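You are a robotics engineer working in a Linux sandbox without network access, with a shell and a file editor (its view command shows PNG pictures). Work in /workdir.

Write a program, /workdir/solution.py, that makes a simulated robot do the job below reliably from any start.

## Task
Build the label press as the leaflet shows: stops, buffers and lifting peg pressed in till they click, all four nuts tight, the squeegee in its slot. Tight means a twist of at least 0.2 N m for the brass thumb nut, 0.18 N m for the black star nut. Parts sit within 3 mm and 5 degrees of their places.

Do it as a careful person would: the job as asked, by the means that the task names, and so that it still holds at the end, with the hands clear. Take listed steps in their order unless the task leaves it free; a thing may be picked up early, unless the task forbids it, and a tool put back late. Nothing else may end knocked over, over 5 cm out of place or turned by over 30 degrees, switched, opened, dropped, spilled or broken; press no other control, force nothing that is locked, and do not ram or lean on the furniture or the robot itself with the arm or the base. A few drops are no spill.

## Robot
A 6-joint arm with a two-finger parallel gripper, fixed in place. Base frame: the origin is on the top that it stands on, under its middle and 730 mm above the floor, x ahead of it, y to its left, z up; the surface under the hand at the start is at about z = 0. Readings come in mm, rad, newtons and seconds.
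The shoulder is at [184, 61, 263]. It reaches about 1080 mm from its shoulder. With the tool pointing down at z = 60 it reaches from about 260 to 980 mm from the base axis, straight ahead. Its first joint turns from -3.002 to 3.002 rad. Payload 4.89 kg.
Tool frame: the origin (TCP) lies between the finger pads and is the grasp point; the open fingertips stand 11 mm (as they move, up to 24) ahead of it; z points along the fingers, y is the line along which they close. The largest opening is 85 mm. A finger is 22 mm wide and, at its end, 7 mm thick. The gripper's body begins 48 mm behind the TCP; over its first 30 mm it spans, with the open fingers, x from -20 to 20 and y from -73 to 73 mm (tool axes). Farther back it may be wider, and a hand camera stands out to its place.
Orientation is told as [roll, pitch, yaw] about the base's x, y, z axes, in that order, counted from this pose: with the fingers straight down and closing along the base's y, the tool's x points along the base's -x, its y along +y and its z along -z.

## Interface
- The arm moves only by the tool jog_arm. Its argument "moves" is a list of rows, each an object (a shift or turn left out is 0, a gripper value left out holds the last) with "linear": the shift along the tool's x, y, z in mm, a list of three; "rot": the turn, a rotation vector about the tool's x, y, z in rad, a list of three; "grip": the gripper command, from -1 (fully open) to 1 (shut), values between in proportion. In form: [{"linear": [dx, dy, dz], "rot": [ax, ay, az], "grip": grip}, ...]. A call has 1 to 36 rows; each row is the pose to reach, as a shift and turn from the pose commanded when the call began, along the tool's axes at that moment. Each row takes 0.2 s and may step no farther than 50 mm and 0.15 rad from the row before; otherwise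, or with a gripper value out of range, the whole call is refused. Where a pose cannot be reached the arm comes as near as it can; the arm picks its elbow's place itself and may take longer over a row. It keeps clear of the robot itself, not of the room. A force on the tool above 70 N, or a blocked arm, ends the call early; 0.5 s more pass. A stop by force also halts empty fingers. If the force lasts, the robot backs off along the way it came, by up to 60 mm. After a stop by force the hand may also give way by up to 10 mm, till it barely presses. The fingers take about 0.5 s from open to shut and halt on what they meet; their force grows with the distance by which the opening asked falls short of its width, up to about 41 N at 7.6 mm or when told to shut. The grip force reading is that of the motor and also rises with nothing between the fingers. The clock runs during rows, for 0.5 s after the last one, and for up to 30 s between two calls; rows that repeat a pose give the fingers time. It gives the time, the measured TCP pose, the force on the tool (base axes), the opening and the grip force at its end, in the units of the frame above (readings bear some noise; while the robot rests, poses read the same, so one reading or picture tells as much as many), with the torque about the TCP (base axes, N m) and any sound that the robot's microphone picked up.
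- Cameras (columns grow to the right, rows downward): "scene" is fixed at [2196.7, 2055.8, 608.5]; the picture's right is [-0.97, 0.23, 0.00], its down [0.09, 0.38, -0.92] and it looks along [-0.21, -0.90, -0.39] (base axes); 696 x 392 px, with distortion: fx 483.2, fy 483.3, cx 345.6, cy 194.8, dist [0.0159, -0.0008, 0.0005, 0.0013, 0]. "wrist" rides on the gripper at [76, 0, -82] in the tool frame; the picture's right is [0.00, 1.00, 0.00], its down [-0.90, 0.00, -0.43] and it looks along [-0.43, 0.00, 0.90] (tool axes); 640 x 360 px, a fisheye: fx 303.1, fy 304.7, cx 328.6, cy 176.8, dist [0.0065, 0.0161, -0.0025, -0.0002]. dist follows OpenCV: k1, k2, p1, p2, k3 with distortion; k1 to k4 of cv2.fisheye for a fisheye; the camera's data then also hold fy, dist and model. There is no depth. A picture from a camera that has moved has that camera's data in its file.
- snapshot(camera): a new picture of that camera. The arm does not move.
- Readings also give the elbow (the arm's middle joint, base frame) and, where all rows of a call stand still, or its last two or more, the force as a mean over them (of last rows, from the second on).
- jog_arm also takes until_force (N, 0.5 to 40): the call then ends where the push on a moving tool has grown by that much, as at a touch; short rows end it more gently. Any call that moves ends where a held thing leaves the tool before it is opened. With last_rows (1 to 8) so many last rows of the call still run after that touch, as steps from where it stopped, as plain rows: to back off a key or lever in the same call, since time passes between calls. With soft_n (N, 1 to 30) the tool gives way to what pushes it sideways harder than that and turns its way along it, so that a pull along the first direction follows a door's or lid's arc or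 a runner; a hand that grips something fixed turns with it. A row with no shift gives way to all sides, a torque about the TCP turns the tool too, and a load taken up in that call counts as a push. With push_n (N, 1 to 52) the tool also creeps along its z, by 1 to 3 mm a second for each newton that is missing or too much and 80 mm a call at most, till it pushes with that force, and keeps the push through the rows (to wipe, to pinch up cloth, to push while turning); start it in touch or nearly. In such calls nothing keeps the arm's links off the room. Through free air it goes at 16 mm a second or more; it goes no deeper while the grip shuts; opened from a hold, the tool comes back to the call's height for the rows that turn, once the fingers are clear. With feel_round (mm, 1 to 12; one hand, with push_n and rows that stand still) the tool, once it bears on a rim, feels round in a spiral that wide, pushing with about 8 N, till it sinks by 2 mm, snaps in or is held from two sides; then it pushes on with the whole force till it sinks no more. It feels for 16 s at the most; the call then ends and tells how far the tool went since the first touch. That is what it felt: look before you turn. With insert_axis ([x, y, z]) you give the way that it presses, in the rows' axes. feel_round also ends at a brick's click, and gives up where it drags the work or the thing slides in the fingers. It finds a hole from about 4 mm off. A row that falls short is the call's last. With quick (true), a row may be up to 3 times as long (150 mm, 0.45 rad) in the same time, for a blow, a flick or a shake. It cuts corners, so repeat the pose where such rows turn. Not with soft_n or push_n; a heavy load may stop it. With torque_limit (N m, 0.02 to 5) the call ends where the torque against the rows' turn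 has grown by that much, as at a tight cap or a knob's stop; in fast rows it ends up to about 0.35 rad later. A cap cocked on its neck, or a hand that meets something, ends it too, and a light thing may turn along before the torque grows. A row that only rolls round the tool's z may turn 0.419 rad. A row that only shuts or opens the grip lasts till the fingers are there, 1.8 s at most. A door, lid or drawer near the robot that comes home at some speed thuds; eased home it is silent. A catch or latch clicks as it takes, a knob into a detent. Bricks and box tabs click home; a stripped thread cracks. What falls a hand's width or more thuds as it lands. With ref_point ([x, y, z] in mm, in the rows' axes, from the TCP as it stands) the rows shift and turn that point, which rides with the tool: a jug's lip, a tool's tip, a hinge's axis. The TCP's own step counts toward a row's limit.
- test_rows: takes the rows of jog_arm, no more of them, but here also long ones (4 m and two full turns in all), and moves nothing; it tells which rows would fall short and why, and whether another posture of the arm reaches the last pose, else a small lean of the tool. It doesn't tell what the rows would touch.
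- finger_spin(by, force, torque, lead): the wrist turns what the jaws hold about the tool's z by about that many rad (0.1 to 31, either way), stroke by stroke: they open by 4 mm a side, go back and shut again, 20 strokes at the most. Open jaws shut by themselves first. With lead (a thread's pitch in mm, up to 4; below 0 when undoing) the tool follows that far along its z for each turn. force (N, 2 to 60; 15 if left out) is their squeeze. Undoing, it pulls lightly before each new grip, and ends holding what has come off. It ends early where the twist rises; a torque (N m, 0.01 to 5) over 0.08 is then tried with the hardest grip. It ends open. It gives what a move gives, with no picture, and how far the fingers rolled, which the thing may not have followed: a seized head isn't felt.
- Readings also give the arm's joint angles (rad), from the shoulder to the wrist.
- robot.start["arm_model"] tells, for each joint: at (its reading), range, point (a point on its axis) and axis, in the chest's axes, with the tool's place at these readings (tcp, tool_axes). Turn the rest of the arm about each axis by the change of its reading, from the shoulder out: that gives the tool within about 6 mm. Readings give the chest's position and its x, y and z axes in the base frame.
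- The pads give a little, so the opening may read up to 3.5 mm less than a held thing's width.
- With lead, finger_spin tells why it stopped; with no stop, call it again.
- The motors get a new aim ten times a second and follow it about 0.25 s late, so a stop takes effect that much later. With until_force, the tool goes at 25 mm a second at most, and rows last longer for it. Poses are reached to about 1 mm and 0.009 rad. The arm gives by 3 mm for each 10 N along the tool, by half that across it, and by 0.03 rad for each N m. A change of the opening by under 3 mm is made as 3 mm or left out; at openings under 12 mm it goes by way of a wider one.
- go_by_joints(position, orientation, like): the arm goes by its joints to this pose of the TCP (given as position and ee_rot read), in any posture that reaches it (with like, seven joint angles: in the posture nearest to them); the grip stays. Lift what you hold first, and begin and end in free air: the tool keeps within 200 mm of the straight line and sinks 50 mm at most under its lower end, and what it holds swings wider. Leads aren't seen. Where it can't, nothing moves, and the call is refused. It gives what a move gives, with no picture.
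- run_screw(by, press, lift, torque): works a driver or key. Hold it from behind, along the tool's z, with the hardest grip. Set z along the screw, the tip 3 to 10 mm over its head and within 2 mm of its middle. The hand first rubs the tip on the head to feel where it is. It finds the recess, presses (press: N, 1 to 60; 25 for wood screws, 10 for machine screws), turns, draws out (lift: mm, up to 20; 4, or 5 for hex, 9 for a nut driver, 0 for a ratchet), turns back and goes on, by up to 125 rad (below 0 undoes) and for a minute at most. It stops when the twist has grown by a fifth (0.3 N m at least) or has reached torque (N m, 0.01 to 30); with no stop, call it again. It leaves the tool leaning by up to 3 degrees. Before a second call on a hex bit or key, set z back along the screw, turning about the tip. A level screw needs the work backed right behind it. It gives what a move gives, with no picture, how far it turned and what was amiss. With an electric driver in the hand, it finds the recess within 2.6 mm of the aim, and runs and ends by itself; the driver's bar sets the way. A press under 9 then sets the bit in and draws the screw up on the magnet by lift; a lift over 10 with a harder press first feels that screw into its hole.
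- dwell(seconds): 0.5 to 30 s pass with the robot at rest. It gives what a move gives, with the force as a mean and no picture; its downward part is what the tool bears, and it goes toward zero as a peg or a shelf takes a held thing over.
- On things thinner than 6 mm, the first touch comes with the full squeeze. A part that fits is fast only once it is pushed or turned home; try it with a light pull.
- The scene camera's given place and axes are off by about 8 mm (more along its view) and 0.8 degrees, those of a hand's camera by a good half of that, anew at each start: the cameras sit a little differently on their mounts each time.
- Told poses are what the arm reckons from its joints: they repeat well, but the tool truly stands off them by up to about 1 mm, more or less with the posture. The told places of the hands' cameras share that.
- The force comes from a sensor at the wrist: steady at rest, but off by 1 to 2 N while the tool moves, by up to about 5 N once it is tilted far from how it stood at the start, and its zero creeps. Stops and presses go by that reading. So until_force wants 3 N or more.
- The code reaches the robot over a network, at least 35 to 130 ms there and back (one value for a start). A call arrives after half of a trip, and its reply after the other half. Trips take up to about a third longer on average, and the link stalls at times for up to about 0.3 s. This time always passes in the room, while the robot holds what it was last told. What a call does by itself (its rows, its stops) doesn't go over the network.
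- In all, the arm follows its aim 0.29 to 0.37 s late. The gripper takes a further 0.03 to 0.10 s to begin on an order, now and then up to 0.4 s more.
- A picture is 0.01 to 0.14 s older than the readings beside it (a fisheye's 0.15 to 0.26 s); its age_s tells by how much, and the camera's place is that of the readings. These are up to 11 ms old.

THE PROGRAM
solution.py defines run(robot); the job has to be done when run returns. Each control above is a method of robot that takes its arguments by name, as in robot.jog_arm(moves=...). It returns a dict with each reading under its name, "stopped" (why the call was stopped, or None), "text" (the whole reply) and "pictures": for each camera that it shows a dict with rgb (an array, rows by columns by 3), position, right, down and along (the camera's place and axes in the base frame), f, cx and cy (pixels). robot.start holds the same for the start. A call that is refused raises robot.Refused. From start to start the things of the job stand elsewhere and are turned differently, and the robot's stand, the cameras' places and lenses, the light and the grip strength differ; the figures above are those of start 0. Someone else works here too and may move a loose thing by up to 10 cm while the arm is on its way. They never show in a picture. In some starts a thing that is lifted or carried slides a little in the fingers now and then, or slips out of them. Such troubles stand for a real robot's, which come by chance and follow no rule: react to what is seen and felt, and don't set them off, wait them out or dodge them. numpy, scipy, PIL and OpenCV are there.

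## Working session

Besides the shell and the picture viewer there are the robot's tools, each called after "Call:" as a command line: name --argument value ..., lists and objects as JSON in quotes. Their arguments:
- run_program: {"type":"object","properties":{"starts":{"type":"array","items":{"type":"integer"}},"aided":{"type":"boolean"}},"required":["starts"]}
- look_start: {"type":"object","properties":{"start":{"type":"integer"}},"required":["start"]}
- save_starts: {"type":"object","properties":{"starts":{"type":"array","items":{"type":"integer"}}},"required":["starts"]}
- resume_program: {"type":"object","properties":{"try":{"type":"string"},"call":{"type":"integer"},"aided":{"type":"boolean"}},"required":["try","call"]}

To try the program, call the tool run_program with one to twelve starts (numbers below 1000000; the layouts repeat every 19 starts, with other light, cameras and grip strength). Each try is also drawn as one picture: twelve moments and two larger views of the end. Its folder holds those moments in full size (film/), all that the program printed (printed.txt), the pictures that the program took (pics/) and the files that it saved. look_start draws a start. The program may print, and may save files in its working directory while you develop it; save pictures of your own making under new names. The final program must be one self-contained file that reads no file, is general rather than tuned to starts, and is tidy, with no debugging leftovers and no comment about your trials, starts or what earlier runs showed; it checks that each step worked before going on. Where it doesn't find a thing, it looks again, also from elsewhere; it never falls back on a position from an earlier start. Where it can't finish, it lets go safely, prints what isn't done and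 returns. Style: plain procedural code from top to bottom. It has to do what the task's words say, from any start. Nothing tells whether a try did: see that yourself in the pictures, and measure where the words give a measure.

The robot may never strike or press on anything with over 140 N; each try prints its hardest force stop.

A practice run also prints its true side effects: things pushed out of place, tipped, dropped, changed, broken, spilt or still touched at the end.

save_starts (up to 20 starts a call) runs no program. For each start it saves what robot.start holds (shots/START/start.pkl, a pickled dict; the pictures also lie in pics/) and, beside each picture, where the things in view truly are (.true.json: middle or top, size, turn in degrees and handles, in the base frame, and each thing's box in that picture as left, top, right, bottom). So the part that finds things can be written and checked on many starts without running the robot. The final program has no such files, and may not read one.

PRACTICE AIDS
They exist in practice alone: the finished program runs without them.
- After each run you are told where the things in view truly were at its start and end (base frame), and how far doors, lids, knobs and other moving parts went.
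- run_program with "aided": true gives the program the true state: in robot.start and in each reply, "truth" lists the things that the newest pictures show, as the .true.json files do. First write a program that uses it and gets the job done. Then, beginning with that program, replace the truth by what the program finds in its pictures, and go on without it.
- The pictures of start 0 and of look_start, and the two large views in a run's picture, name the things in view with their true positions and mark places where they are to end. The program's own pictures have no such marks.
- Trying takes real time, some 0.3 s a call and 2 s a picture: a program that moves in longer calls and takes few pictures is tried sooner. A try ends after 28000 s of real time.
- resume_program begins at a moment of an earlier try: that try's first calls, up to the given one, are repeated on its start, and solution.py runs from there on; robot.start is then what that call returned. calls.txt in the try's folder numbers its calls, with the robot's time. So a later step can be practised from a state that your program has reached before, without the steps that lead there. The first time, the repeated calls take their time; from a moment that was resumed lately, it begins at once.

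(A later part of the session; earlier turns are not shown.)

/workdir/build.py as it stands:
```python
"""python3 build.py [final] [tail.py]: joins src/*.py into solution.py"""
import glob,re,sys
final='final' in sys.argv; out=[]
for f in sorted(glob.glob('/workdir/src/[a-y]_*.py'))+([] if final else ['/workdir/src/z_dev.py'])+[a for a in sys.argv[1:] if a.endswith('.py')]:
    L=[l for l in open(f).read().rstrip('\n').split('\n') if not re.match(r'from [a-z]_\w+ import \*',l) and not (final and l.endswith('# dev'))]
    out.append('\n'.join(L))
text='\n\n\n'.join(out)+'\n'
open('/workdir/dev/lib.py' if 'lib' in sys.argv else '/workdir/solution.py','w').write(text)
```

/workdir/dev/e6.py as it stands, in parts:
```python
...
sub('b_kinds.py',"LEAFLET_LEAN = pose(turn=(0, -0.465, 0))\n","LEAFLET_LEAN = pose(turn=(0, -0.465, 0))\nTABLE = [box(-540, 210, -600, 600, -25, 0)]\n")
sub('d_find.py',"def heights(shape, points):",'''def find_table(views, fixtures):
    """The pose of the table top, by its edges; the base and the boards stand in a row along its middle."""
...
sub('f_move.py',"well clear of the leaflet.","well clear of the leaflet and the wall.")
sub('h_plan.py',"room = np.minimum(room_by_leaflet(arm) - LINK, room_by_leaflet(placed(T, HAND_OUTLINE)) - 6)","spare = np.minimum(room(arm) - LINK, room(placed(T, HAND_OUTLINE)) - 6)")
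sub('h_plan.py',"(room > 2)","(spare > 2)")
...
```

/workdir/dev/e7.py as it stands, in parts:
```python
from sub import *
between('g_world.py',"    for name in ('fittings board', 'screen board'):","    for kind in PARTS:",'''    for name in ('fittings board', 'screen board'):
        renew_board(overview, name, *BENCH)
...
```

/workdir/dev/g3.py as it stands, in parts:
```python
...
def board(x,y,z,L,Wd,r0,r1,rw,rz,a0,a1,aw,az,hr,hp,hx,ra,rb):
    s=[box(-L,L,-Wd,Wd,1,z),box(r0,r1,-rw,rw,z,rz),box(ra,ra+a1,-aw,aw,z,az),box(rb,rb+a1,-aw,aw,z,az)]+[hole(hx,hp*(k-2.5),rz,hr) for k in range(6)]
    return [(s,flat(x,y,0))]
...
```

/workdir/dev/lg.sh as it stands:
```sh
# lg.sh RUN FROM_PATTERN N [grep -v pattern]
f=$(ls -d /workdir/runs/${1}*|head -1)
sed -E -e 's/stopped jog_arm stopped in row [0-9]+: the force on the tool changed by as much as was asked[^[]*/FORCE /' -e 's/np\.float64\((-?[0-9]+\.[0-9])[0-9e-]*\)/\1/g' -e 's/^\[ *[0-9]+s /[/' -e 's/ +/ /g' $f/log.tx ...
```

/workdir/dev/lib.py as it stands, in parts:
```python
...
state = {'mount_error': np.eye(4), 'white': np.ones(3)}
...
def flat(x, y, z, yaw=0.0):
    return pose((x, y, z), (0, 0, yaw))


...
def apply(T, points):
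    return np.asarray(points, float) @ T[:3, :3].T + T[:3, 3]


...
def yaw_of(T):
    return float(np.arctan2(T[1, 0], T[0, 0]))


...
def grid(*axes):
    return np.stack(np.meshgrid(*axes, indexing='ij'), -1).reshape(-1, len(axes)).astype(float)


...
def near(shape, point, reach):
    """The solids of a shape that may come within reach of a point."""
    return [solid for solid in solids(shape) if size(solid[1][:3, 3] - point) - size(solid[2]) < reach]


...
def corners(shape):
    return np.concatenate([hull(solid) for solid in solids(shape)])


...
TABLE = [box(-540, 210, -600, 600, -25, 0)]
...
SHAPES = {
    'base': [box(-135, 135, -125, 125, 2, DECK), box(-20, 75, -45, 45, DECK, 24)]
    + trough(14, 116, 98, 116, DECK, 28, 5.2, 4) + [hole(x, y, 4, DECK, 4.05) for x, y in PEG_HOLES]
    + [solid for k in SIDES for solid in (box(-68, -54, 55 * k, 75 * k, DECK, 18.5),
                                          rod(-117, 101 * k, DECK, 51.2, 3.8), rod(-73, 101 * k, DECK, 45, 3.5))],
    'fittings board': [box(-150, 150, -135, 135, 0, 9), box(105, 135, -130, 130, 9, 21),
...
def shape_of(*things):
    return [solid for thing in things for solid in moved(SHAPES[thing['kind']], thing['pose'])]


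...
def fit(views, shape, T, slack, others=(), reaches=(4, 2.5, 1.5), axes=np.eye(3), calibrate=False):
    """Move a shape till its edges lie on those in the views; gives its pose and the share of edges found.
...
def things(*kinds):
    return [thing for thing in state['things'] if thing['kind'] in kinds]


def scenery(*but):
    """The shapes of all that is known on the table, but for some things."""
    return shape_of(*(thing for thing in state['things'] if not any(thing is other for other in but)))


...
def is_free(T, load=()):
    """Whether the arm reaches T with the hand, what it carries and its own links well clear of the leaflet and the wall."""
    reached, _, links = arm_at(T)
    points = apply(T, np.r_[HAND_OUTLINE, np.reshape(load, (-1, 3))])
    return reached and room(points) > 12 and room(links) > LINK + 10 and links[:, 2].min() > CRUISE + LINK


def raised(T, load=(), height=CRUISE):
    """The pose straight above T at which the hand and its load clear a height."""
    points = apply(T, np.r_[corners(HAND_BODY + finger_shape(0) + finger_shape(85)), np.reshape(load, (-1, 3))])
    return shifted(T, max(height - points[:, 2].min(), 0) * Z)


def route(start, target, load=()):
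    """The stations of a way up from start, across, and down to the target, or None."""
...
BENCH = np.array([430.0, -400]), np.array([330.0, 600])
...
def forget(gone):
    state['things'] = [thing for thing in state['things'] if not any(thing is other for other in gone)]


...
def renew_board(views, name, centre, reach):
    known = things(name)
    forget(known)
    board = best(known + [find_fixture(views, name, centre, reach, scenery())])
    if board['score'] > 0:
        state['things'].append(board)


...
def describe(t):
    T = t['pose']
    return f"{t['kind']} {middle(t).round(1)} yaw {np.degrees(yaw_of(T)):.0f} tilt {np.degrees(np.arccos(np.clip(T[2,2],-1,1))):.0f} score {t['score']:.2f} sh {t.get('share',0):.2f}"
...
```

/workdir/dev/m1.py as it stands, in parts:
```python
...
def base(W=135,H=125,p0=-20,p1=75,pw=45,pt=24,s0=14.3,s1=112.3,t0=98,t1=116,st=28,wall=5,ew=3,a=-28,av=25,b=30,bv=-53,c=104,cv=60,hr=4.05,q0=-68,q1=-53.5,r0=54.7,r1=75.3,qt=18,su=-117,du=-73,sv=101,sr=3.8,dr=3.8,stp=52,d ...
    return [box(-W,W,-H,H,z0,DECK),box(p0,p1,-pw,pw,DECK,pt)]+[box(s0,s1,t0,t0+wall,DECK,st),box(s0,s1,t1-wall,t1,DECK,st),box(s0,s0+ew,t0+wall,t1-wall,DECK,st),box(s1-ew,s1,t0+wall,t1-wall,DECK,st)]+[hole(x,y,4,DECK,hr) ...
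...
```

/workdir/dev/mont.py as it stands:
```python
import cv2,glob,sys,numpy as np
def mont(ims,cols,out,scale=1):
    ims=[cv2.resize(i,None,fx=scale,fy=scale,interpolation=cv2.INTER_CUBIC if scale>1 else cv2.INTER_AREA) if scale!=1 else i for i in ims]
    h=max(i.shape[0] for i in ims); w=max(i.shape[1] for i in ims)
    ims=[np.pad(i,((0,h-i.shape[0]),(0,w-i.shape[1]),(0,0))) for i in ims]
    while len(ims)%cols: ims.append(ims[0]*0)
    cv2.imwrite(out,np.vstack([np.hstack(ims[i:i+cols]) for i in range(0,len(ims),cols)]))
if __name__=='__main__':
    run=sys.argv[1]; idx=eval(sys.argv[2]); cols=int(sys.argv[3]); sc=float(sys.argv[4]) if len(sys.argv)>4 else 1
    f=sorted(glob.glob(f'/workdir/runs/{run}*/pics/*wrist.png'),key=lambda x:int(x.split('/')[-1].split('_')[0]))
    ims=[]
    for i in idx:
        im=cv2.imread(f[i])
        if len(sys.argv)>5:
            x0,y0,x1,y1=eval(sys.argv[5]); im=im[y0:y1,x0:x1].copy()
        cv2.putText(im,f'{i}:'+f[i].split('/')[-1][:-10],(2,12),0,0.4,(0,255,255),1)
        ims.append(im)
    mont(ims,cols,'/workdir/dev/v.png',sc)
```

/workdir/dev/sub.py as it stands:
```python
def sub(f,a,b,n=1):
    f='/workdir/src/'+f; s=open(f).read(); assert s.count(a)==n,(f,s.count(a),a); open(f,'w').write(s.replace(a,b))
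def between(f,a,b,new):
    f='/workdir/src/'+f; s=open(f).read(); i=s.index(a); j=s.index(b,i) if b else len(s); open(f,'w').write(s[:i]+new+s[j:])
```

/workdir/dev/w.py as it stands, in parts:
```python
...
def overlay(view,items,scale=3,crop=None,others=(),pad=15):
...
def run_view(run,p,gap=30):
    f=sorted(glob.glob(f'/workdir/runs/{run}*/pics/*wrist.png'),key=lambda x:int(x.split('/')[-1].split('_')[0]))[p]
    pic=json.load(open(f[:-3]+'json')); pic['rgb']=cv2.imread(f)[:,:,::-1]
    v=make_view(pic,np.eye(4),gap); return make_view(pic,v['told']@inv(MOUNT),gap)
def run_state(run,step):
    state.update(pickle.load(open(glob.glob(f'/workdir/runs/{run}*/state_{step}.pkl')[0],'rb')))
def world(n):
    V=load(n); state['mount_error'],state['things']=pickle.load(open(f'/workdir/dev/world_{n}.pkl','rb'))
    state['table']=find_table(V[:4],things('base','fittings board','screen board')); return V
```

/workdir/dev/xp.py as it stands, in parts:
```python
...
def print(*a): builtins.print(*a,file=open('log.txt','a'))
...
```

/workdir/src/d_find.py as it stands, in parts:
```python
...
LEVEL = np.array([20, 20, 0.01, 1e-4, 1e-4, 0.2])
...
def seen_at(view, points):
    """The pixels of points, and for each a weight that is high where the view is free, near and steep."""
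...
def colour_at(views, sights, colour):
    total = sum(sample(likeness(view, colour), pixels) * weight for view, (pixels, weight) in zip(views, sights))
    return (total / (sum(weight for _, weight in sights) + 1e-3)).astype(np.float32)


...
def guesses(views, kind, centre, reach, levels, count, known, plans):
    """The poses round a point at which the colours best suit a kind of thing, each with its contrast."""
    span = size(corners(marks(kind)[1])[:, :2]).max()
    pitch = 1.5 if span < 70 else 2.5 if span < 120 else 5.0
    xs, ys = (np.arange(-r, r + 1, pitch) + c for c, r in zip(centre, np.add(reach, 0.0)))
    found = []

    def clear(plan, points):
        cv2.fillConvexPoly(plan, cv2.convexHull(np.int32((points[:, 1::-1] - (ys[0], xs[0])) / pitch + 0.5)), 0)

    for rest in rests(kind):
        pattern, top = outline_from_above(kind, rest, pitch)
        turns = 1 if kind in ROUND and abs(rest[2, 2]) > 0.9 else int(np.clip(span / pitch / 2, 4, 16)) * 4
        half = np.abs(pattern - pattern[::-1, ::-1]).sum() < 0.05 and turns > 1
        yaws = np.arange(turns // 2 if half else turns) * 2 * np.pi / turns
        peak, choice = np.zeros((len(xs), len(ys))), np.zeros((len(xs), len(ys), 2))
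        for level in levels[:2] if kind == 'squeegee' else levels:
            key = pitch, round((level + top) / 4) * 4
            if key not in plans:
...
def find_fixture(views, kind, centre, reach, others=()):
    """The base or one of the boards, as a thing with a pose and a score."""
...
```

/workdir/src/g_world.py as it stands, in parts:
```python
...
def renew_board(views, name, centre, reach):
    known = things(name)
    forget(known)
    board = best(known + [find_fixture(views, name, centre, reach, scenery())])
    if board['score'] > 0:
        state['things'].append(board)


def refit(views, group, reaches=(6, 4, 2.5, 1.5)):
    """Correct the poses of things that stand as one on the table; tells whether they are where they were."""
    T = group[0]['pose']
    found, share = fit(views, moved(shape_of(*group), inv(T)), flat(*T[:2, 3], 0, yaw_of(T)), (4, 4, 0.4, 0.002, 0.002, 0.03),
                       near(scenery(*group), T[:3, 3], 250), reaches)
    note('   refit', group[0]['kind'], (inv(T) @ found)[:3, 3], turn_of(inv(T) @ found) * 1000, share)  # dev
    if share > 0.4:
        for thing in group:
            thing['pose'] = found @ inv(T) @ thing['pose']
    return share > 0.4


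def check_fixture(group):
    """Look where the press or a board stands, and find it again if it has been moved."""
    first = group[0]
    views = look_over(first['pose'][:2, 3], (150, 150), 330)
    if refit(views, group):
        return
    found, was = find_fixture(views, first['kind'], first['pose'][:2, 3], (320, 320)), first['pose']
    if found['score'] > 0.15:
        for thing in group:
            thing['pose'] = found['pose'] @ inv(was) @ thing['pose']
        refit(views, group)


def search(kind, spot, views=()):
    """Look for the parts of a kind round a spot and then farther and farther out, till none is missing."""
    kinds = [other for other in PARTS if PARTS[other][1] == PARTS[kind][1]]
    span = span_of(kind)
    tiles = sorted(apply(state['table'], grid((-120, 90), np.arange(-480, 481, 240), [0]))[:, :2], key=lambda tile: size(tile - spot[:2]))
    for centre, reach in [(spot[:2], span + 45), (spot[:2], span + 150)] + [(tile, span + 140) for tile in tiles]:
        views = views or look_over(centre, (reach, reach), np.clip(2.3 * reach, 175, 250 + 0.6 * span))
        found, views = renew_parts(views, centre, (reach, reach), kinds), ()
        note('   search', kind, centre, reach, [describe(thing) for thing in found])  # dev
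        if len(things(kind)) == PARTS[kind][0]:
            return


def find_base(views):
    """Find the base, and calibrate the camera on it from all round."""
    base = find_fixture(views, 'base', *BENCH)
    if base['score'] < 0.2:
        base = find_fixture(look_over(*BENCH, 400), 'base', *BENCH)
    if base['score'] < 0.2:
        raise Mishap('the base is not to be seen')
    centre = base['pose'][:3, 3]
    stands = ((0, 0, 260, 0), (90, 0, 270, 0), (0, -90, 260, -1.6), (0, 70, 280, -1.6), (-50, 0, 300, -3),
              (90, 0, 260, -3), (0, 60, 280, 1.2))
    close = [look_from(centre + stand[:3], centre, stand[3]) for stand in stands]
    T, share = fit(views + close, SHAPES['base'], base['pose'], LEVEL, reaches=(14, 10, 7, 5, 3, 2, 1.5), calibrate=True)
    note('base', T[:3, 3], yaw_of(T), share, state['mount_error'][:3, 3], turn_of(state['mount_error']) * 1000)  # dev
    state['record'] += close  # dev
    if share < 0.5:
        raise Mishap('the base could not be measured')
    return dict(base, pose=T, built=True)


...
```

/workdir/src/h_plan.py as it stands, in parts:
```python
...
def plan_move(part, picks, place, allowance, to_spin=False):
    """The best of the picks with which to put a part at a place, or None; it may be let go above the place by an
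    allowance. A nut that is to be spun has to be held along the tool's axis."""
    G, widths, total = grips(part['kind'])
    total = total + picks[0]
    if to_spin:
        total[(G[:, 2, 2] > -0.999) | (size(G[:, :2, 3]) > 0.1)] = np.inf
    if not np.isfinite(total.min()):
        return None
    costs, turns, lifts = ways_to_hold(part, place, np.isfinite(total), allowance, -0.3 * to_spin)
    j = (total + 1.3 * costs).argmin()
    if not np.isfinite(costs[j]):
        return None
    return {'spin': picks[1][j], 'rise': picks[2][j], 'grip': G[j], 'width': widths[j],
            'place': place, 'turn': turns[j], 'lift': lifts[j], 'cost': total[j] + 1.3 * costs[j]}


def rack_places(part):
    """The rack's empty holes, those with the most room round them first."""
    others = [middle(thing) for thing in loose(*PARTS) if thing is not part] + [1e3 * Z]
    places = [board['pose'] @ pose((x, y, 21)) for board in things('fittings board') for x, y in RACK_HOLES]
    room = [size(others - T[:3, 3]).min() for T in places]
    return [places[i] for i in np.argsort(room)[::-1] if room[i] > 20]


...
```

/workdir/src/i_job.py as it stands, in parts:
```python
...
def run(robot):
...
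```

```bash
cd /workdir; for n in 23 24 33 36; do echo == $n; bash dev/lg.sh 026_start$n "\] strip strip" 32; done; echo; bash dev/lg.sh 026_start31 "base" 60 | grep -v "tilt.*sh"
```

```text
== 23
[c81 p40] strip strip [ 626.5 -731.4 10.8] yaw 164 tilt 10 score 0.81 sh 0.94 6.17
[c82 p40] MISHAP there is no free way
[c87 p42] refit base [-0.03 -0.2 -0.15] [-0.24 -0.25 -0.2 ] 0.9
[c91 p44] measure strip [ 0.14 -0.07 -0.11] [-1.11 -2.32 4.89] 0.78 0.89 0.77
[c91 p44] strip strip [ 626.6 -731.5 10.7] yaw 164 tilt 10 score 0.81 sh 0.94 6.22
[c92 p44] MISHAP there is no free way
[c97 p46] refit base [-0.06 0.19 0.19] [0.54 0. 0.78] 0.9
[c101 p48] measure strip [ 0.02 -0.19 -0.16] [-0.12 -1.81 -3.56] 0.8 0.9 0.79
[c101 p48] strip strip [ 626.6 -731.7 10.5] yaw -16 tilt 10 score 0.81 sh 0.94 inf
[c105 p48] nudge [11.09 -4.59 0. ] [0.1, -0.8, 2.4] [ 628.4 -726.6 41.3]
[c106 p48] nudged [-1.2, 0.4, 6.1] [ 639.1 -732.6 38.1]
[c112 p50] search strip [ 637.69 -736.27] 120.66 ['strip [ 638.5 -737.2 7.5] yaw 166 tilt 4 score 0.76 sh 0.91']
[c112 p50] strip strip [ 638.5 -737.2 7.5] yaw 166 tilt 4 score 0.76 sh 0.91 4.38
[c116 p51] measure strip [-0.86 -0.47 -0.05] [-4.26 2.9 -2.03] 0.79 0.85 0.87
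[c118 p51] pick short -0.42 [-0.3, -1.1, 0.7]
[c119 p51] gap 20.5 20.0 [0.1, -0.6, 3.2]
[c121 p52] held
== 24
[c53 p26] strip strip [ 614.5 -738.7 9.3] yaw -0 tilt 35 score 0.92 sh 0.99 inf
[c57 p26] nudge [22. 0. 0.] [0.6, -0.1, -0.3] [ 608.5 -739.2 41.4]
[c58 p26] nudged [-2.6, 1.3, 7.5] [ 632.3 -739.8 33.7]
[c65 p28] search strip [ 636.45 -738.66] 120.66 ['strip [ 639.1 -740.3 4. ] yaw 2 tilt 0 score 0.98 sh 0.99']
[c65 p28] strip strip [ 639.1 -740.3 4. ] yaw 2 tilt 0 score 0.98 sh 0.99 2.96
[c69 p29] measure strip [ 0.43 -0. -0. ] [-0.73 0.59 -2.18] 0.99 1.0 0.99
[c71 p29] pick short -0.09 [-1.4, -1.1, 1.5]
[c72 p29] gap 20.0 20.0 [-1.2, 0.0, 1.4]
[c74 p30] held
== 33
[c53 p26] strip strip [ 619.8 -740.9 4. ] yaw -3 tilt 0 score 0.79 sh 0.91 inf
[c57 p26] nudge [17. 0. 0.] [-0.2, -0.2, 1.0] [ 613.1 -740.7 33.6]
[c58 p26] nudged [-2.9, -0.3, 6.4] [ 630.3 -742.4 33.7]
[c65 p28] search strip [ 636.81 -740.87] 120.66 ['strip [ 637.3 -741.7 4. ] yaw -3 tilt 0 score 0.97 sh 0.98']
[c65 p28] strip strip [ 637.3 -741.7 4. ] yaw -3 tilt 0 score 0.97 sh 0.98 2.97
[c69 p29] measure strip [ 0.65 -0.18 -0.04] [ 0.64 3.1 -0.21] 0.85 0.89 0.91
[c71 p29] pick short 0.14 [0.4, -0.3, 1.1]
[c72 p29] gap 20.0 20.0 [0.5, -0.6, 1.2]
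[c74 p30] held
== 36
[c54 p26] strip strip [ 573.7 -586.1 10. ] yaw 14 tilt 90 score 0.69 sh 0.83 1.82
[c58 p26] nudge [12. 0. 0.] [-0.2, -0.2, 0.8] [ 574. -586.3 43.7]
[c59 p26] nudged [-3.6, -0.2, 8.7] [ 584.5 -587.4 43.8]
[c65 p28] search strip [ 585.66 -586.1 ] 120.66 ['strip [ 584.6 -586.4 10. ] yaw 99 tilt 90 score 0.84 sh 0.99']
[c65 p28] strip strip [ 584.6 -586.4 10. ] yaw 99 tilt 90 score 0.84 sh 0.99 0.26
[c69 p28] nudge [ 0. 12. 0.] [-0.3, -0.5, 1.4] [ 584.8 -586.6 43.8]
[c70 p28] nudged [-0.9, -3.3, 6.6] [ 585.3 -576.1 43.7]
[c76 p30] search strip [ 584.55 -574.43] 120.66 ['strip [ 585.1 -575.4 10. ] yaw 126 tilt 90 score 0.85 sh 1.00']
[c76 p30] strip strip [ 585.1 -575.4 10. ] yaw 126 tilt 90 score 0.85 sh 1.00 0.26
[c80 p30] nudge [ 0. 12. 0.] [-0.2, -0.8, 0.7] [ 585.5 -575.1 44. ]
[c81 p30] nudged [-0.3, -3.4, 7.5] [ 585.2 -565.5 43.7]
[c87 p32] search strip [ 585.11 -563.41] 120.66 ['strip [ 585.2 -564.2 10. ] yaw 143 tilt 90 score 0.85 sh 1.00']
[c87 p32] strip strip [ 585.2 -564.2 10. ] yaw 143 tilt 90 score 0.85 sh 1.00 0.26
[c91 p32] nudge [ 0. 12. 0.] [-0.1, -0.3, 0.8] [ 585.2 -564. 43.7]
[c92 p32] nudged [0.1, -3.7, 7.4] [ 585.7 -554. 43.8]
[c98 p34] search strip [ 585.25 -552.24] 120.66 ['strip [ 585.5 -553.3 10. ] yaw -95 tilt 90 score 0.85 sh 1.00']
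[c98 p34] strip strip [ 585.5 -553.3 10. ] yaw -95 tilt 90 score 0.85 sh 1.00 0.26
[c102 p34] nudge [ 0. 12. 0.] [-0.3, -0.3, 1.0] [ 585.6 -553.8 43.9]
[c103 p34] nudged [-1.3, -3.2, 9.4] [ 585.7 -543.9 43.7]
[c109 p36] search strip [ 585.46 -541.26] 120.66 ['strip [ 585.1 -541.7 10. ] yaw 87 tilt 90 score 0.85 sh 1.00']

[c23 p11] base [ 441.86 -439.96 -0. ] 0.0 0.88 [5.45 0.38 5.97] [-0.51 3.97 -4.57]
[c57 p28] search strip [ 440.22 -739.98] 120.66 []
[c65 p32] search strip [ 440.22 -739.98] 225.66 []
[c73 p36] search strip [ 530.27 -680.05] 215.66 []
[c81 p40] search strip [ 320.27 -679.88] 215.66 []
[c90 p44] search strip [ 530.07 -920.05] 215.66 []
[c98 p48] search strip [ 320.07 -919.88] 215.66 []
[c106 p52] search strip [ 530.47 -440.05] 215.66 []
[c114 p56] search strip [ 320.47 -439.88] 215.66 []
[c122 p60] search strip [ 530.67 -200.05] 215.66 []
[c130 p64] search strip [ 320.67 -199.88] 215.66 []
[c138 p68] search strip [530.87 39.95] 215.66 []
[c146 p72] search strip [320.87 40.12] 215.66 []awk: warning: escape sequence `\]' treated as plain `]'
awk: warning: escape sequence `\]' treated as plain `]'
awk: warning: escape sequence `\]' treated as plain `]'
awk: warning: escape sequence `\]' treated as plain `]'
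```

```bash
cd /workdir/dev; bash lg.sh 026_start31 "base" 160 | grep "tilt.*sh" | grep -v "stop\|nut\|shim\|keeper\|block\|buffer"; cat > q7.py <<'E'
from w import *
run_state('026_start31',0)
print(state['table'][:3,3],yaw_of(state['table']))
ims=[]
for p in (0,26,27):
    v=run_view('026_start31',p,85)
    ims.append(overlay(v,[(SHAPES[t['kind']],t['pose']) for t in things('screen board','hinge bar')]+[(TABLE,state['table'])],2))
mont(ims,2,'/workdir/dev/v.png')
E
python3 q7.py
```

```text
[c146 p72] base [ 441.9 -440. 8. ] yaw 0 tilt 0 score 0.42 sh 0.00
[c146 p72] leaflet [ 199.3 -378.9 135.2] yaw -5 tilt 0 score 0.76 sh 0.00
[c146 p72] fittings board [ 441.7 -139.8 4.5] yaw -0 tilt 0 score 0.64 sh 0.00
[c146 p72] lifting peg [ 524.1 -236.7 21.1] yaw -140 tilt 77 score 0.61 sh 0.77
[c146 p72] screen board [ 503.7 -741.7 4.5] yaw -156 tilt 0 score 0.09 sh 0.00
[c146 p72] screen [ 374.7 -817.2 9.5] yaw 7 tilt 0 score 0.73 sh 0.96
[c146 p72] hinge bar [ 530.3 -788.8 18.8] yaw 7 tilt 0 score 0.52 sh 0.80
[c146 p72] squeegee [ 392.1 -653.4 46.3] yaw -1 tilt 0 score 0.52 sh 0.63
[ 440.47 -439.98   -0.  ] -0.0008363787420894403
```

View /workdir/dev/v.png

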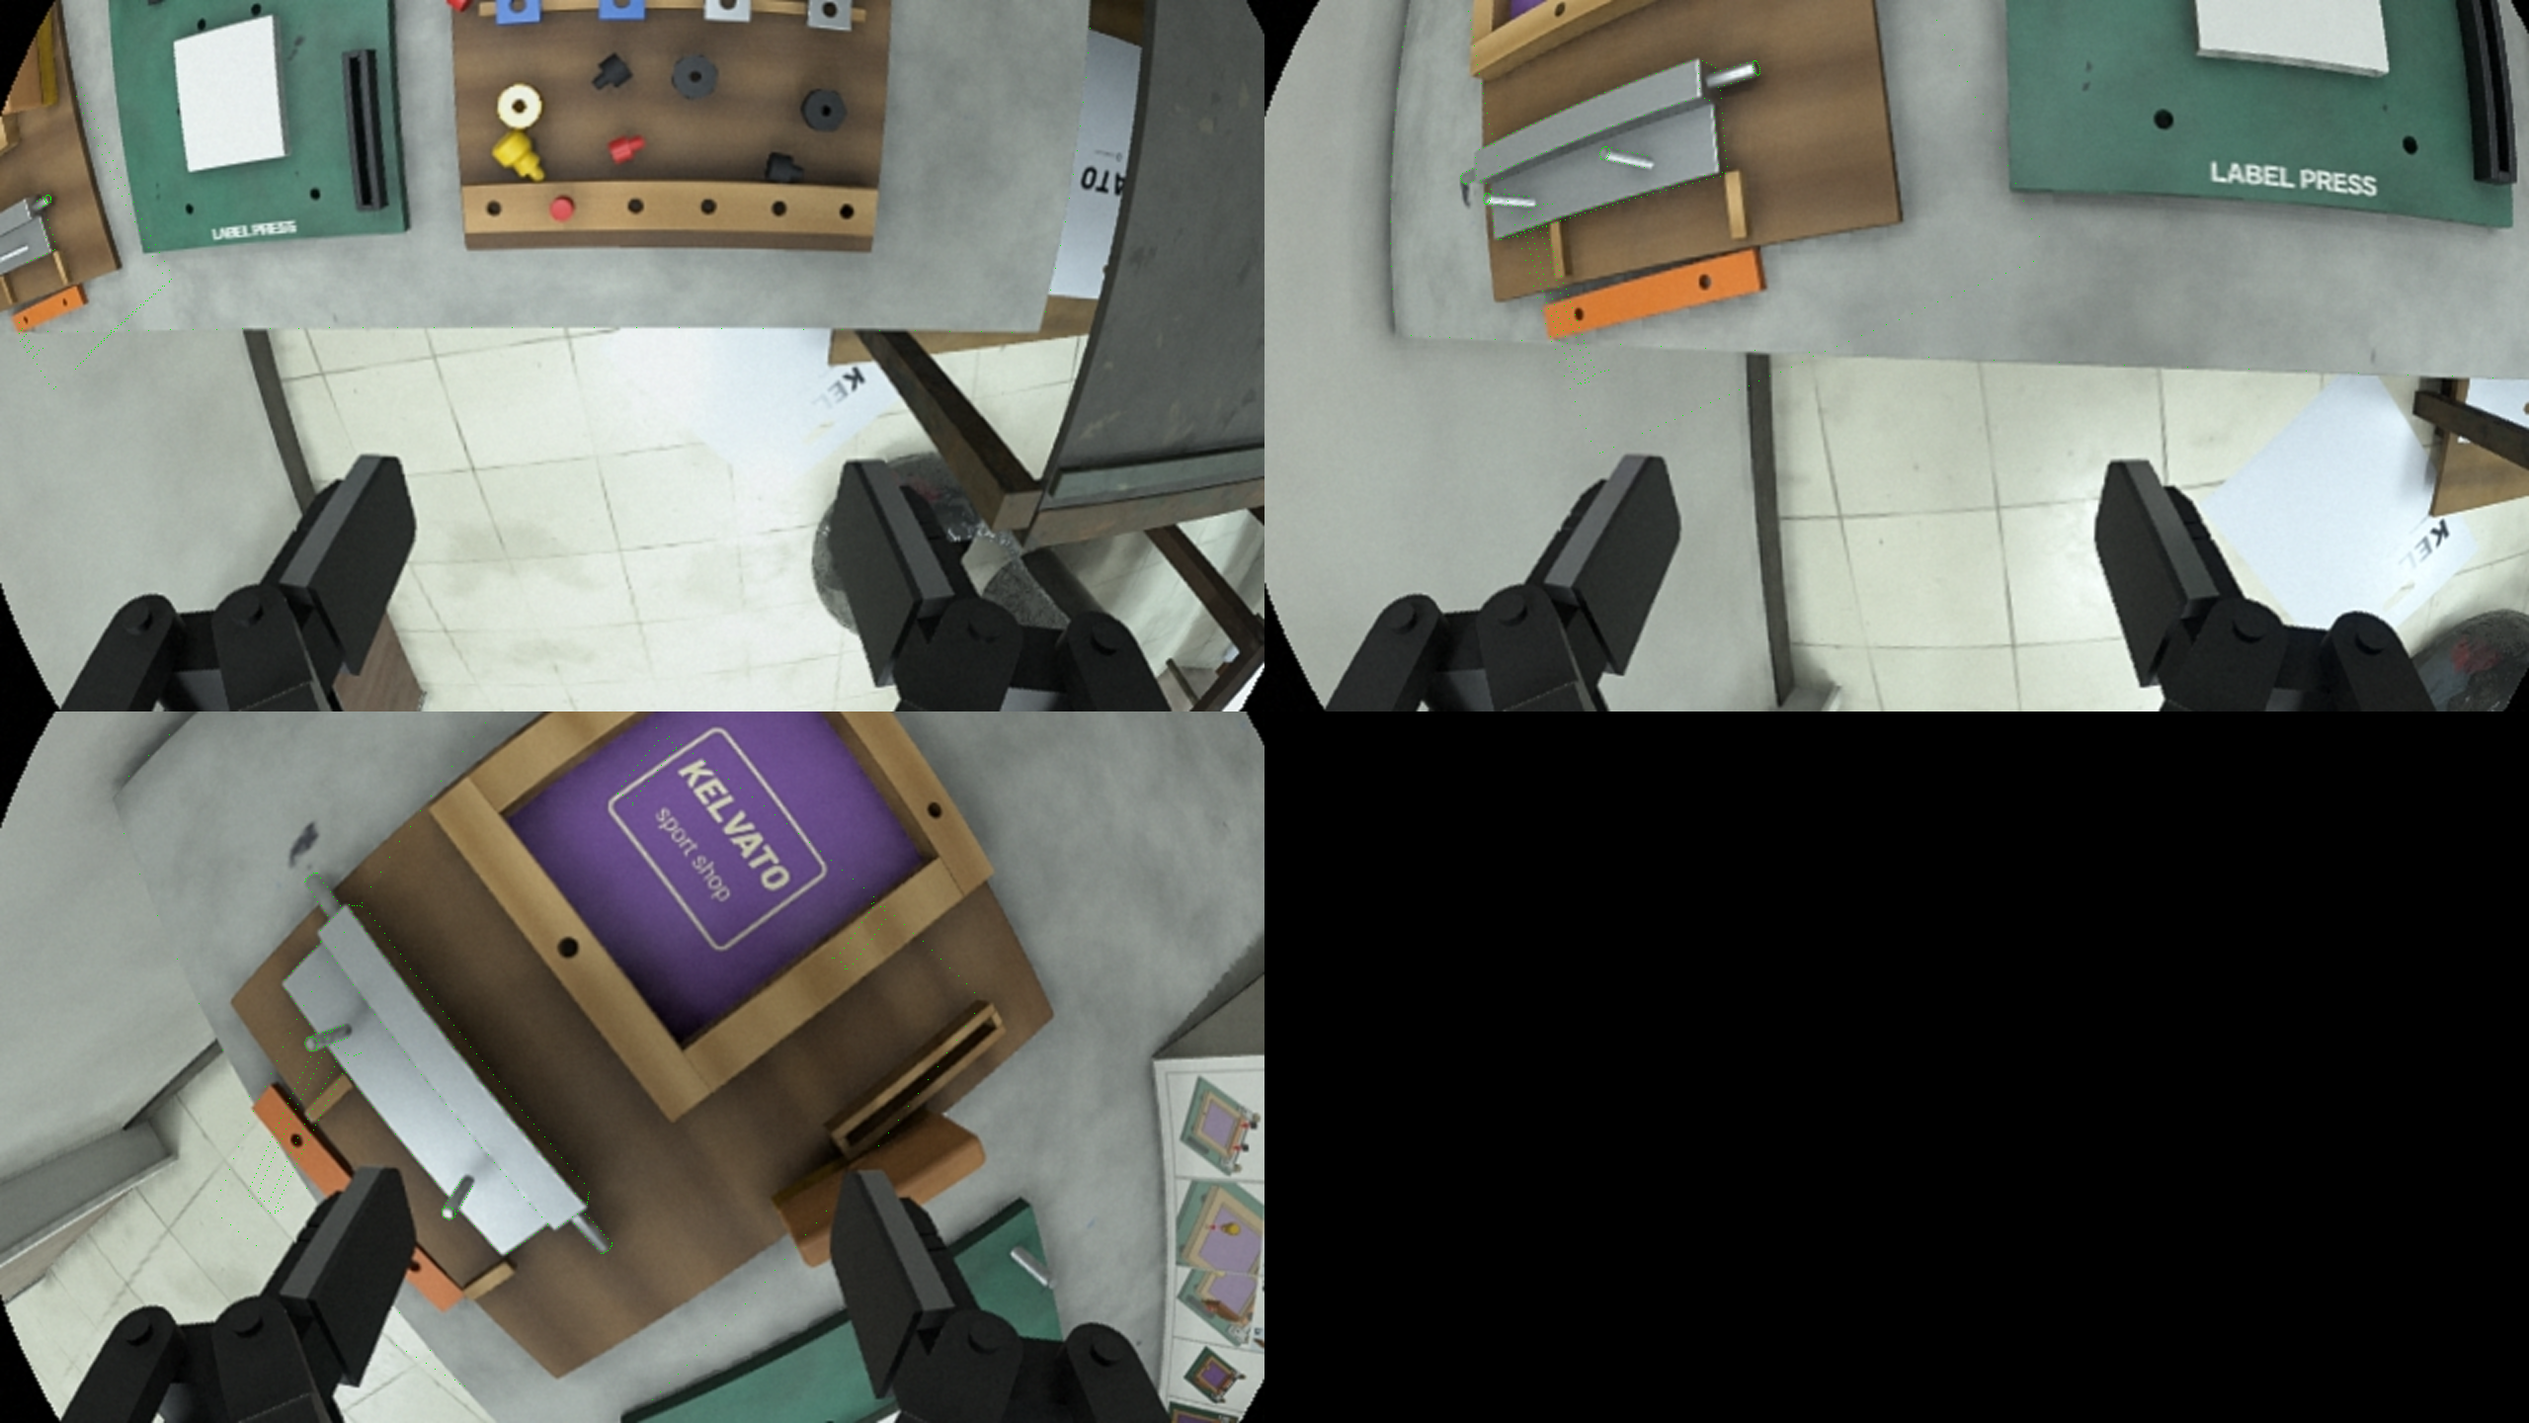

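```bash
cd /workdir/dev; python3 - <<'E'
s=open('w.py').read()
s=s.replace("""    f=sorted(glob.glob(f'/workdir/runs/{run}*/pics/*wrist.png'),key=lambda x:int(x.split('/')[-1].split('_')[0]))[p]
""","""    f=sorted(glob.glob(f'/workdir/runs/{run}*/pics/*wrist.png'),key=lambda x:int(x.split('/')[-1].split('_')[0]))[p]  # p as in the log: 0 is the start picture
""")
open('w.py','w').write(s)
E
cat > q8.py <<'E'
from w import *
run_state('026_start31',0)
V=[run_view('026_start31',p,85) for p in range(1,27)]
forget(things('screen board','hinge bar','squeegee'))
for views,c,r in ((V[:4],*BENCH),(V[17:26],apply(state['table'],(0,-300,0))[:2],(280,280))):
    for T,con in guesses(views,'screen board',c,r,(0,),4,scenery(),{}): print(T[:3,3],np.degrees(yaw_of(T)).round(),con)
    print(describe(find_fixture(views,'screen board',c,r,scenery())))
    xs,ys=(np.arange(-280,281,2.5)+k for k in (440,-740))
    plan=colour_at(views,[seen_at(v,grid(xs,ys,[9]).reshape(len(xs),-1,3)) for v in views],'brown')
    cv2.imwrite(f'a{len(views)}.png',plan*255)
mont([cv2.imread('a4.png'),cv2.imread('a9.png')],2,'v.png')
for n in range(19,38):
    world(n); print(n,[((inv(state['table'])@b['pose'])[:2,3].round(),np.degrees(yaw_of(b['pose'])).round().item(),round(float(b['score']),2)) for b in things('base','fittings board','screen board')])
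E
python3 q8.py
```

```text
[ 500. -750.    0.] 112.0 0.34835028648376465
[ 500. -750.    0.] -68.0 0.34835028648376465
screen board [ 504.3 -741.8    4.5] yaw -156 tilt 0 score 0.09 sh 0.00
[ 500.22 -749.98    0.  ] 112.0 0.33549487590789795
[ 500.22 -749.98    0.  ] -68.0 0.33549487590789795
screen board [ 503.2 -746.3    4.5] yaw -158 tilt 0 score 0.06 sh 0.00
19 [(array([ 0., -2.]), 0.0, 0.52), (array([  0., 299.]), 0.0, 0.61), (array([  -2., -295.]), 3.0, 0.31)]
20 [(array([ 1., -2.]), 0.0, 0.56), (array([  1., 298.]), 0.0, 0.57), (array([ -14., -309.]), 5.0, 0.33)]
21 [(array([26., 12.]), 179.0, 0.58), (array([  1., 300.]), 0.0, 0.54), (array([  -1., -291.]), 1.0, 0.47)]
22 [(array([65.,  6.]), 95.0, 0.58), (array([  1., 299.]), -0.0, 0.52), (array([   1., -301.]), -0.0, 0.36)]
23 [(array([ 1., -1.]), -0.0, 0.48), (array([  1., 299.]), -0.0, 0.59), (array([   6., -327.]), -2.0, 0.34)]
24 [(array([1., 0.]), 0.0, 0.41), (array([  1., 301.]), 0.0, 0.55), (array([  -4., -338.]), -0.0, 0.33)]
25 [(array([ 1., -0.]), -0.0, 0.3), (array([ -9., 287.]), -3.0, 0.47), (array([   2., -312.]), 5.0, 0.27)]
26 [(array([ 2., -1.]), 0.0, 0.57), (array([-16., 297.]), -6.0, 0.51), (array([  -3., -296.]), -3.0, 0.33)]
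27 [(array([ 1., -1.]), 0.0, 0.45), (array([ -4., 308.]), -0.0, 0.57), (array([  15., -348.]), 4.0, 0.37)]
28 [(array([ 1., -1.]), 0.0, 0.49), (array([ -7., 298.]), 5.0, 0.54), (array([  -7., -335.]), -9.0, 0.32)]
29 [(array([ 1., -1.]), 0.0, 0.46), (array([-13., 314.]), 1.0, 0.58), (array([   1., -301.]), 0.0, 0.37)]
30 [(array([ 1., -2.]), 0.0, 0.5), (array([  1., 299.]), -0.0, 0.51), (array([   2., -303.]), -4.0, 0.41)]
31 [(array([1., 0.]), 0.0, 0.43), (array([  1., 300.]), -0.0, 0.64), (array([  -2., -328.]), 7.0, 0.29)]
32 [(array([1., 1.]), -0.0, 0.67), (array([ -3., 302.]), -1.0, 0.57), (array([  -1., -324.]), 1.0, 0.39)]
33 [(array([ 2., -1.]), 0.0, 0.53), (array([  1., 299.]), 0.0, 0.54), (array([  -8., -335.]), 2.0, 0.44)]
34 [(array([ 1., -2.]), 0.0, 0.39), (array([  0., 298.]), -0.0, 0.5), (array([   4., -286.]), 3.0, 0.32)]
35 [(array([ 1., -1.]), 0.0, 0.57), (array([  1., 299.]), 0.0, 0.61), (array([   1., -301.]), 0.0, 0.33)]
36 [(array([ 1., -1.]), 0.0, 0.45), (array([ -6., 298.]), 3.0, 0.5), (array([   2., -301.]), 0.0, 0.52)]
37 [(array([ 1., -2.]), 0.0, 0.71), (array([  1., 298.]), -0.0, 0.55), (array([   6., -328.]), -3.0, 0.28)][ WARN:0@1.080] global loadsave.cpp:1063 imwrite_ Unsupported depth image for selected encoder is fallbacked to CV_8U.
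```

View /workdir/dev/v.png

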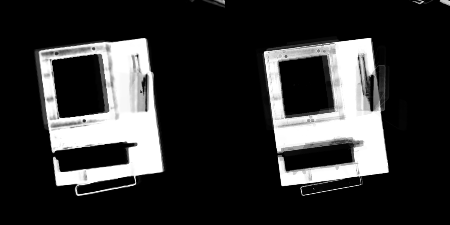

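```bash
cd /workdir/dev; python3 - <<'E'
from sub import *
sub('d_find.py',"""    found = []
    for T, contrast in guesses(views, kind, centre, reach, (0,), 4, others, {}):
        for quarter in (0, np.pi / 2):
            U, share = fit(views, SHAPES[kind], T @ flat(0, 0, 0, quarter), LEVEL, others, (14, 9, 6, 4, 2.5, 2))
            found.append({'kind': kind, 'pose': U, 'score': contrast * share})
""","""    found, plans = [], {}
    for left_out in ((), others) if others else ((),):
        for T, contrast in guesses(views, kind, centre, reach, (0,), 3, left_out, plans):
            for quarter in (0, np.pi / 2):
                U, share = fit(views, SHAPES[kind], T @ flat(0, 0, 0, quarter), LEVEL, others, (14, 9, 6, 4, 2.5, 2))
                found.append({'kind': kind, 'pose': U, 'score': share * min(contrast / 0.3, 1)})
""")
E
cat > q8.py <<'E'
from w import *
def test(V,n):
    old={k:things(k)[0]['pose'] for k in ('fittings board','screen board')}
    state['things']=things('base','leaflet','screen'); t=time.time(); out=[]
    for name in old:
        renew_board(V[:4],name,*BENCH); b=things(name)[0]; out.append(((inv(old[name])@b['pose'])[:2,3].round(),round(yaw_of(inv(old[name])@b['pose']),2),round(float(b['score']),2)))
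    for name,views,off in (('fittings board',V[11:17],300),('screen board',V[17:26],-300)):
        b=find_fixture(views,name,apply(state['table'],(0,off,0))[:2],(280,280),scenery(*things(name))); out.append(((inv(old[name])@b['pose'])[:2,3].round(),round(yaw_of(inv(old[name])@b['pose']),2),round(float(b['score']),2)))
    b=find_fixture(V[:4],'base',*BENCH)
    print(n,*out,round(b['score'],2),round(time.time()-t))
if 'a' in sys.argv:
  run_state('026_start31',0); test([run_view('026_start31',p,85) for p in range(1,27)],'x')
for n in range(19+('a' in sys.argv),38,2): test(world(n),n)
E
python3 ../build.py lib; (python3 q8.py nobuild a > a.txt & python3 q8.py nobuild > b.txt; wait); cat a.txt b.txt | sed 's/array//g'
```

```text
x (([-0.,  0.]), 0.0, 0.9) (([70., -2.]), 2.85, 0.84) (([0., 0.]), 0.0, 0.82) (([70., -2.]), 2.85, 0.81) 0.91 10
20 (([-0., -0.]), -0.0, 0.83) (([0., 0.]), 0.0, 0.65) (([-0., -0.]), -0.0, 0.75) (([-1.,  0.]), -0.0, 0.58) 0.83 12
22 (([-0., -0.]), -0.0, 0.74) (([ 0., -1.]), 0.0, 0.6) (([0., 0.]), 0.0, 0.62) (([0., 0.]), 0.0, 0.6) 0.83 9
24 (([0., 0.]), 0.0, 0.79) (([ 0., -0.]), 0.0, 0.62) (([1., 0.]), -0.0, 0.75) (([-0., -0.]), -0.0, 0.6) 0.84 10
26 (([0., 0.]), -0.0, 0.76) (([ 0., -1.]), 0.0, 0.58) (([ 1., -0.]), -0.0, 0.7) (([ 0., -0.]), 0.0, 0.58) 0.77 9
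28 (([0., 0.]), -0.0, 0.8) (([0., 0.]), 0.0, 0.62) (([ 0., -0.]), -0.0, 0.71) (([-0.,  1.]), -0.0, 0.55) 0.87 12
30 (([ 0., -0.]), -0.0, 0.73) (([0., 0.]), -0.0, 0.87) (([-0., -0.]), 0.0, 0.58) (([0., 0.]), -0.0, 0.74) 0.89 11
32 (([ 0., -0.]), -0.0, 0.83) (([-0., -0.]), 0.0, 0.88) (([ 0., -0.]), 0.0, 0.73) (([0., 0.]), 0.0, 0.76) 0.89 11
34 (([ 0., -0.]), 0.0, 0.74) (([ 0., -0.]), 0.0, 0.67) (([1., 0.]), 0.0, 0.61) (([ 0., -0.]), 0.0, 0.58) 0.86 11
36 (([-0.,  0.]), -0.0, 0.75) (([-0.,  0.]), -0.0, 0.89) (([ 0., -0.]), 0.0, 0.64) (([-0., -0.]), -0.0, 0.89) 0.86 12
19 (([0., 0.]), -0.0, 0.91) (([-0.,  0.]), -0.0, 0.69) (([-1., -0.]), 0.0, 0.75) (([ 0., -0.]), 0.0, 0.64) 0.88 13
21 (([-0., -0.]), -0.0, 0.79) (([0., 0.]), 0.0, 0.83) (([ 0., -0.]), -0.0, 0.72) (([-0.,  0.]), 0.0, 0.8) 0.83 12
23 (([-0., -0.]), 0.0, 0.85) (([ 0., -0.]), 0.0, 0.67) (([-0., -0.]), 0.0, 0.75) (([0., 1.]), -0.0, 0.59) 0.87 12
25 (([ 0., -0.]), 0.0, 0.7) (([0., 0.]), 0.0, 0.56) (([0., 0.]), -0.0, 0.52) (([0., 1.]), -0.0, 0.52) 0.86 10
27 (([-0., -0.]), -0.0, 0.85) (([-0., -0.]), -0.0, 0.73) (([ 0., -0.]), -0.0, 0.76) (([ 0., -0.]), 0.0, 0.79) 0.85 10
29 (([ 0., -0.]), -0.0, 0.84) (([-0., -0.]), -0.0, 0.67) (([0., 0.]), -0.0, 0.76) (([-0.,  0.]), -0.0, 0.57) 0.84 10
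31 (([-0., -0.]), -0.0, 0.91) (([ 0., -0.]), -0.0, 0.83) (([0., 0.]), 0.0, 0.81) (([-0.,  0.]), -0.0, 0.84) 0.91 11
33 (([0., 0.]), 0.0, 0.78) (([-0., -0.]), -0.0, 0.86) (([ 0., -0.]), -0.0, 0.74) (([-0.,  0.]), -0.0, 0.82) 0.82 13
35 (([0., 0.]), 0.0, 0.88) (([ 0., -0.]), 0.0, 0.7) (([ 0., -0.]), -0.0, 0.8) (([-0.,  0.]), 0.0, 0.61) 0.88 11
37 (([-0., -0.]), 0.0, 0.82) (([0., 0.]), 0.0, 0.68) (([ 0., -0.]), 0.0, 0.69) (([0., 0.]), 0.0, 0.62) 0.9 10
```

```bash
cd /workdir/dev; python3 - <<'E'
from sub import *
f='g_world.py'
sub(f,"if board['score'] > 0:","if board['score'] > 0.35:")
sub(f,"    if base['score'] < 0.2:","    if base['score'] < 0.45:",2)
between(f,"    found, was = find_fixture(views, first['kind']","def search(","""    found, was = find_fixture(views, first['kind'], first['pose'][:2, 3], (320, 320)), first['pose']
    trial = [dict(thing, pose=found['pose'] @ inv(was) @ thing['pose']) for thing in group if found['score']]
    if trial and refit(views, trial):
        for thing, seen in zip(group, trial):
            thing['pose'] = seen['pose']


""")
sub(f,"near(scenery(*group), T[:3, 3], 250), reaches)","near(shape_of(*others), T[:3, 3], 250), reaches)")
sub(f,"""    T = group[0]['pose']
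    found, share""","""    T, others = group[0]['pose'], [thing for thing in state['things'] if thing['kind'] != group[0]['kind'] and not thing.get('built')]
    found, share""")
f='h_plan.py'
between(f,"    j = (total + 1.3 * costs).argmin()","def rack_places","""    total = total + 1.3 * costs
    for j in np.argsort(total)[:min(np.isfinite(total).sum(), 60):4]:
        pick, load = part['pose'] @ picks[1][j] @ G[j], apply(inv(G[j]), corners(SHAPES[part['kind']]))
        if is_free(raised(pick)) and route(pick, place @ turns[j] @ G[j], load):
            return {'spin': picks[1][j], 'rise': picks[2][j], 'grip': G[j], 'width': widths[j],
                    'place': place, 'turn': turns[j], 'lift': lifts[j], 'cost': total[j]}
    return None


""")
E
cat p1.py; cat > mk.py <<'E'
"""mk.py RUN STEP [extra.py]: builds a solution that goes on from a step of a run"""
import sys,glob,pickle,subprocess
f=glob.glob(f'/workdir/runs/{sys.argv[1]}*/state_{sys.argv[2]}.pkl')[0]; s=pickle.load(open(f,'rb'))
open('/workdir/dev/tail.py','w').write(f'''
FIRST = {sys.argv[2]}
ALL_STEPS, STEPS = STEPS, STEPS[FIRST:]
_save = save
def save(step): _save(step + FIRST)
def survey():
    state.update(pickle.loads({pickle.dumps(s)!r}))
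''')
subprocess.run(['python3','build.py','dev/tail.py']+sys.argv[3:],cwd='/workdir'); print('resume',f.split('/')[-2],'call',s['calls'])
E
```

```text
from w import *
def brief(p,part):
    A=part['pose']@p['spin']@p['grip']; B=p['place']@p['turn']@p['grip']; L=lambda T:round(np.degrees(np.arccos(np.clip(-T[2,2],-1,1))))
    return f"{p['cost']:.1f}"+(f" L{L(A)}/{L(B)}" if L(A)+L(B)>4 else '')+(f" up{p['lift']:.1f}" if p['lift']>0.05 else '')+(f" w{p['width']:.0f}" if part['kind'] in PEGS and abs(p['width']-2*SHAPES[part['kind']][0][2][0])>.1 else '')
for n in eval(sys.argv[1]):
    state['mount_error'],state['things']=pickle.load(open(f'world_{n}.pkl','rb')); out=[]; t0=time.time()
    for kind,host,place in STEPS:
        goal=things('base')[0]['pose']@pose({'base':(0,0,0),'hinge bar':(-95,0,18.7),'screen':(20,0,26.7)}[host])@pose(place)
        if not loose(kind): out.append(f'no {kind}'); state['things'].append({'kind':kind,'pose':goal,'built':True}); continue
        part=max(loose(kind),key=lambda t:t['pose'][2,2]+t['score']); t1=time.time(); s=kind[:4]; show=False
        for _ in range(6):
            p=plan_way(part,goal,2)
            if not p: s+=f' FAIL picks={np.isfinite(plan_picks(part)[0]).sum()}'; show=True; break
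            s+=' '+('' if p['place'] is goal else 'R' if kind in PEGS and p['place'][2,2]>.9 else 'P')+brief(p,part); show|=p['cost']>5 or p['place'] is not goal; part['pose']=p['place']
            if p['place'] is goal: break
        if show: out.append(s+(f' [{time.time()-t1:.0f}s]' if time.time()-t1>9 else ''))
        part['pose']=goal; part['built']=True
    print(n,', '.join(out),f'{time.time()-t0:.0f}s',flush=True)
```

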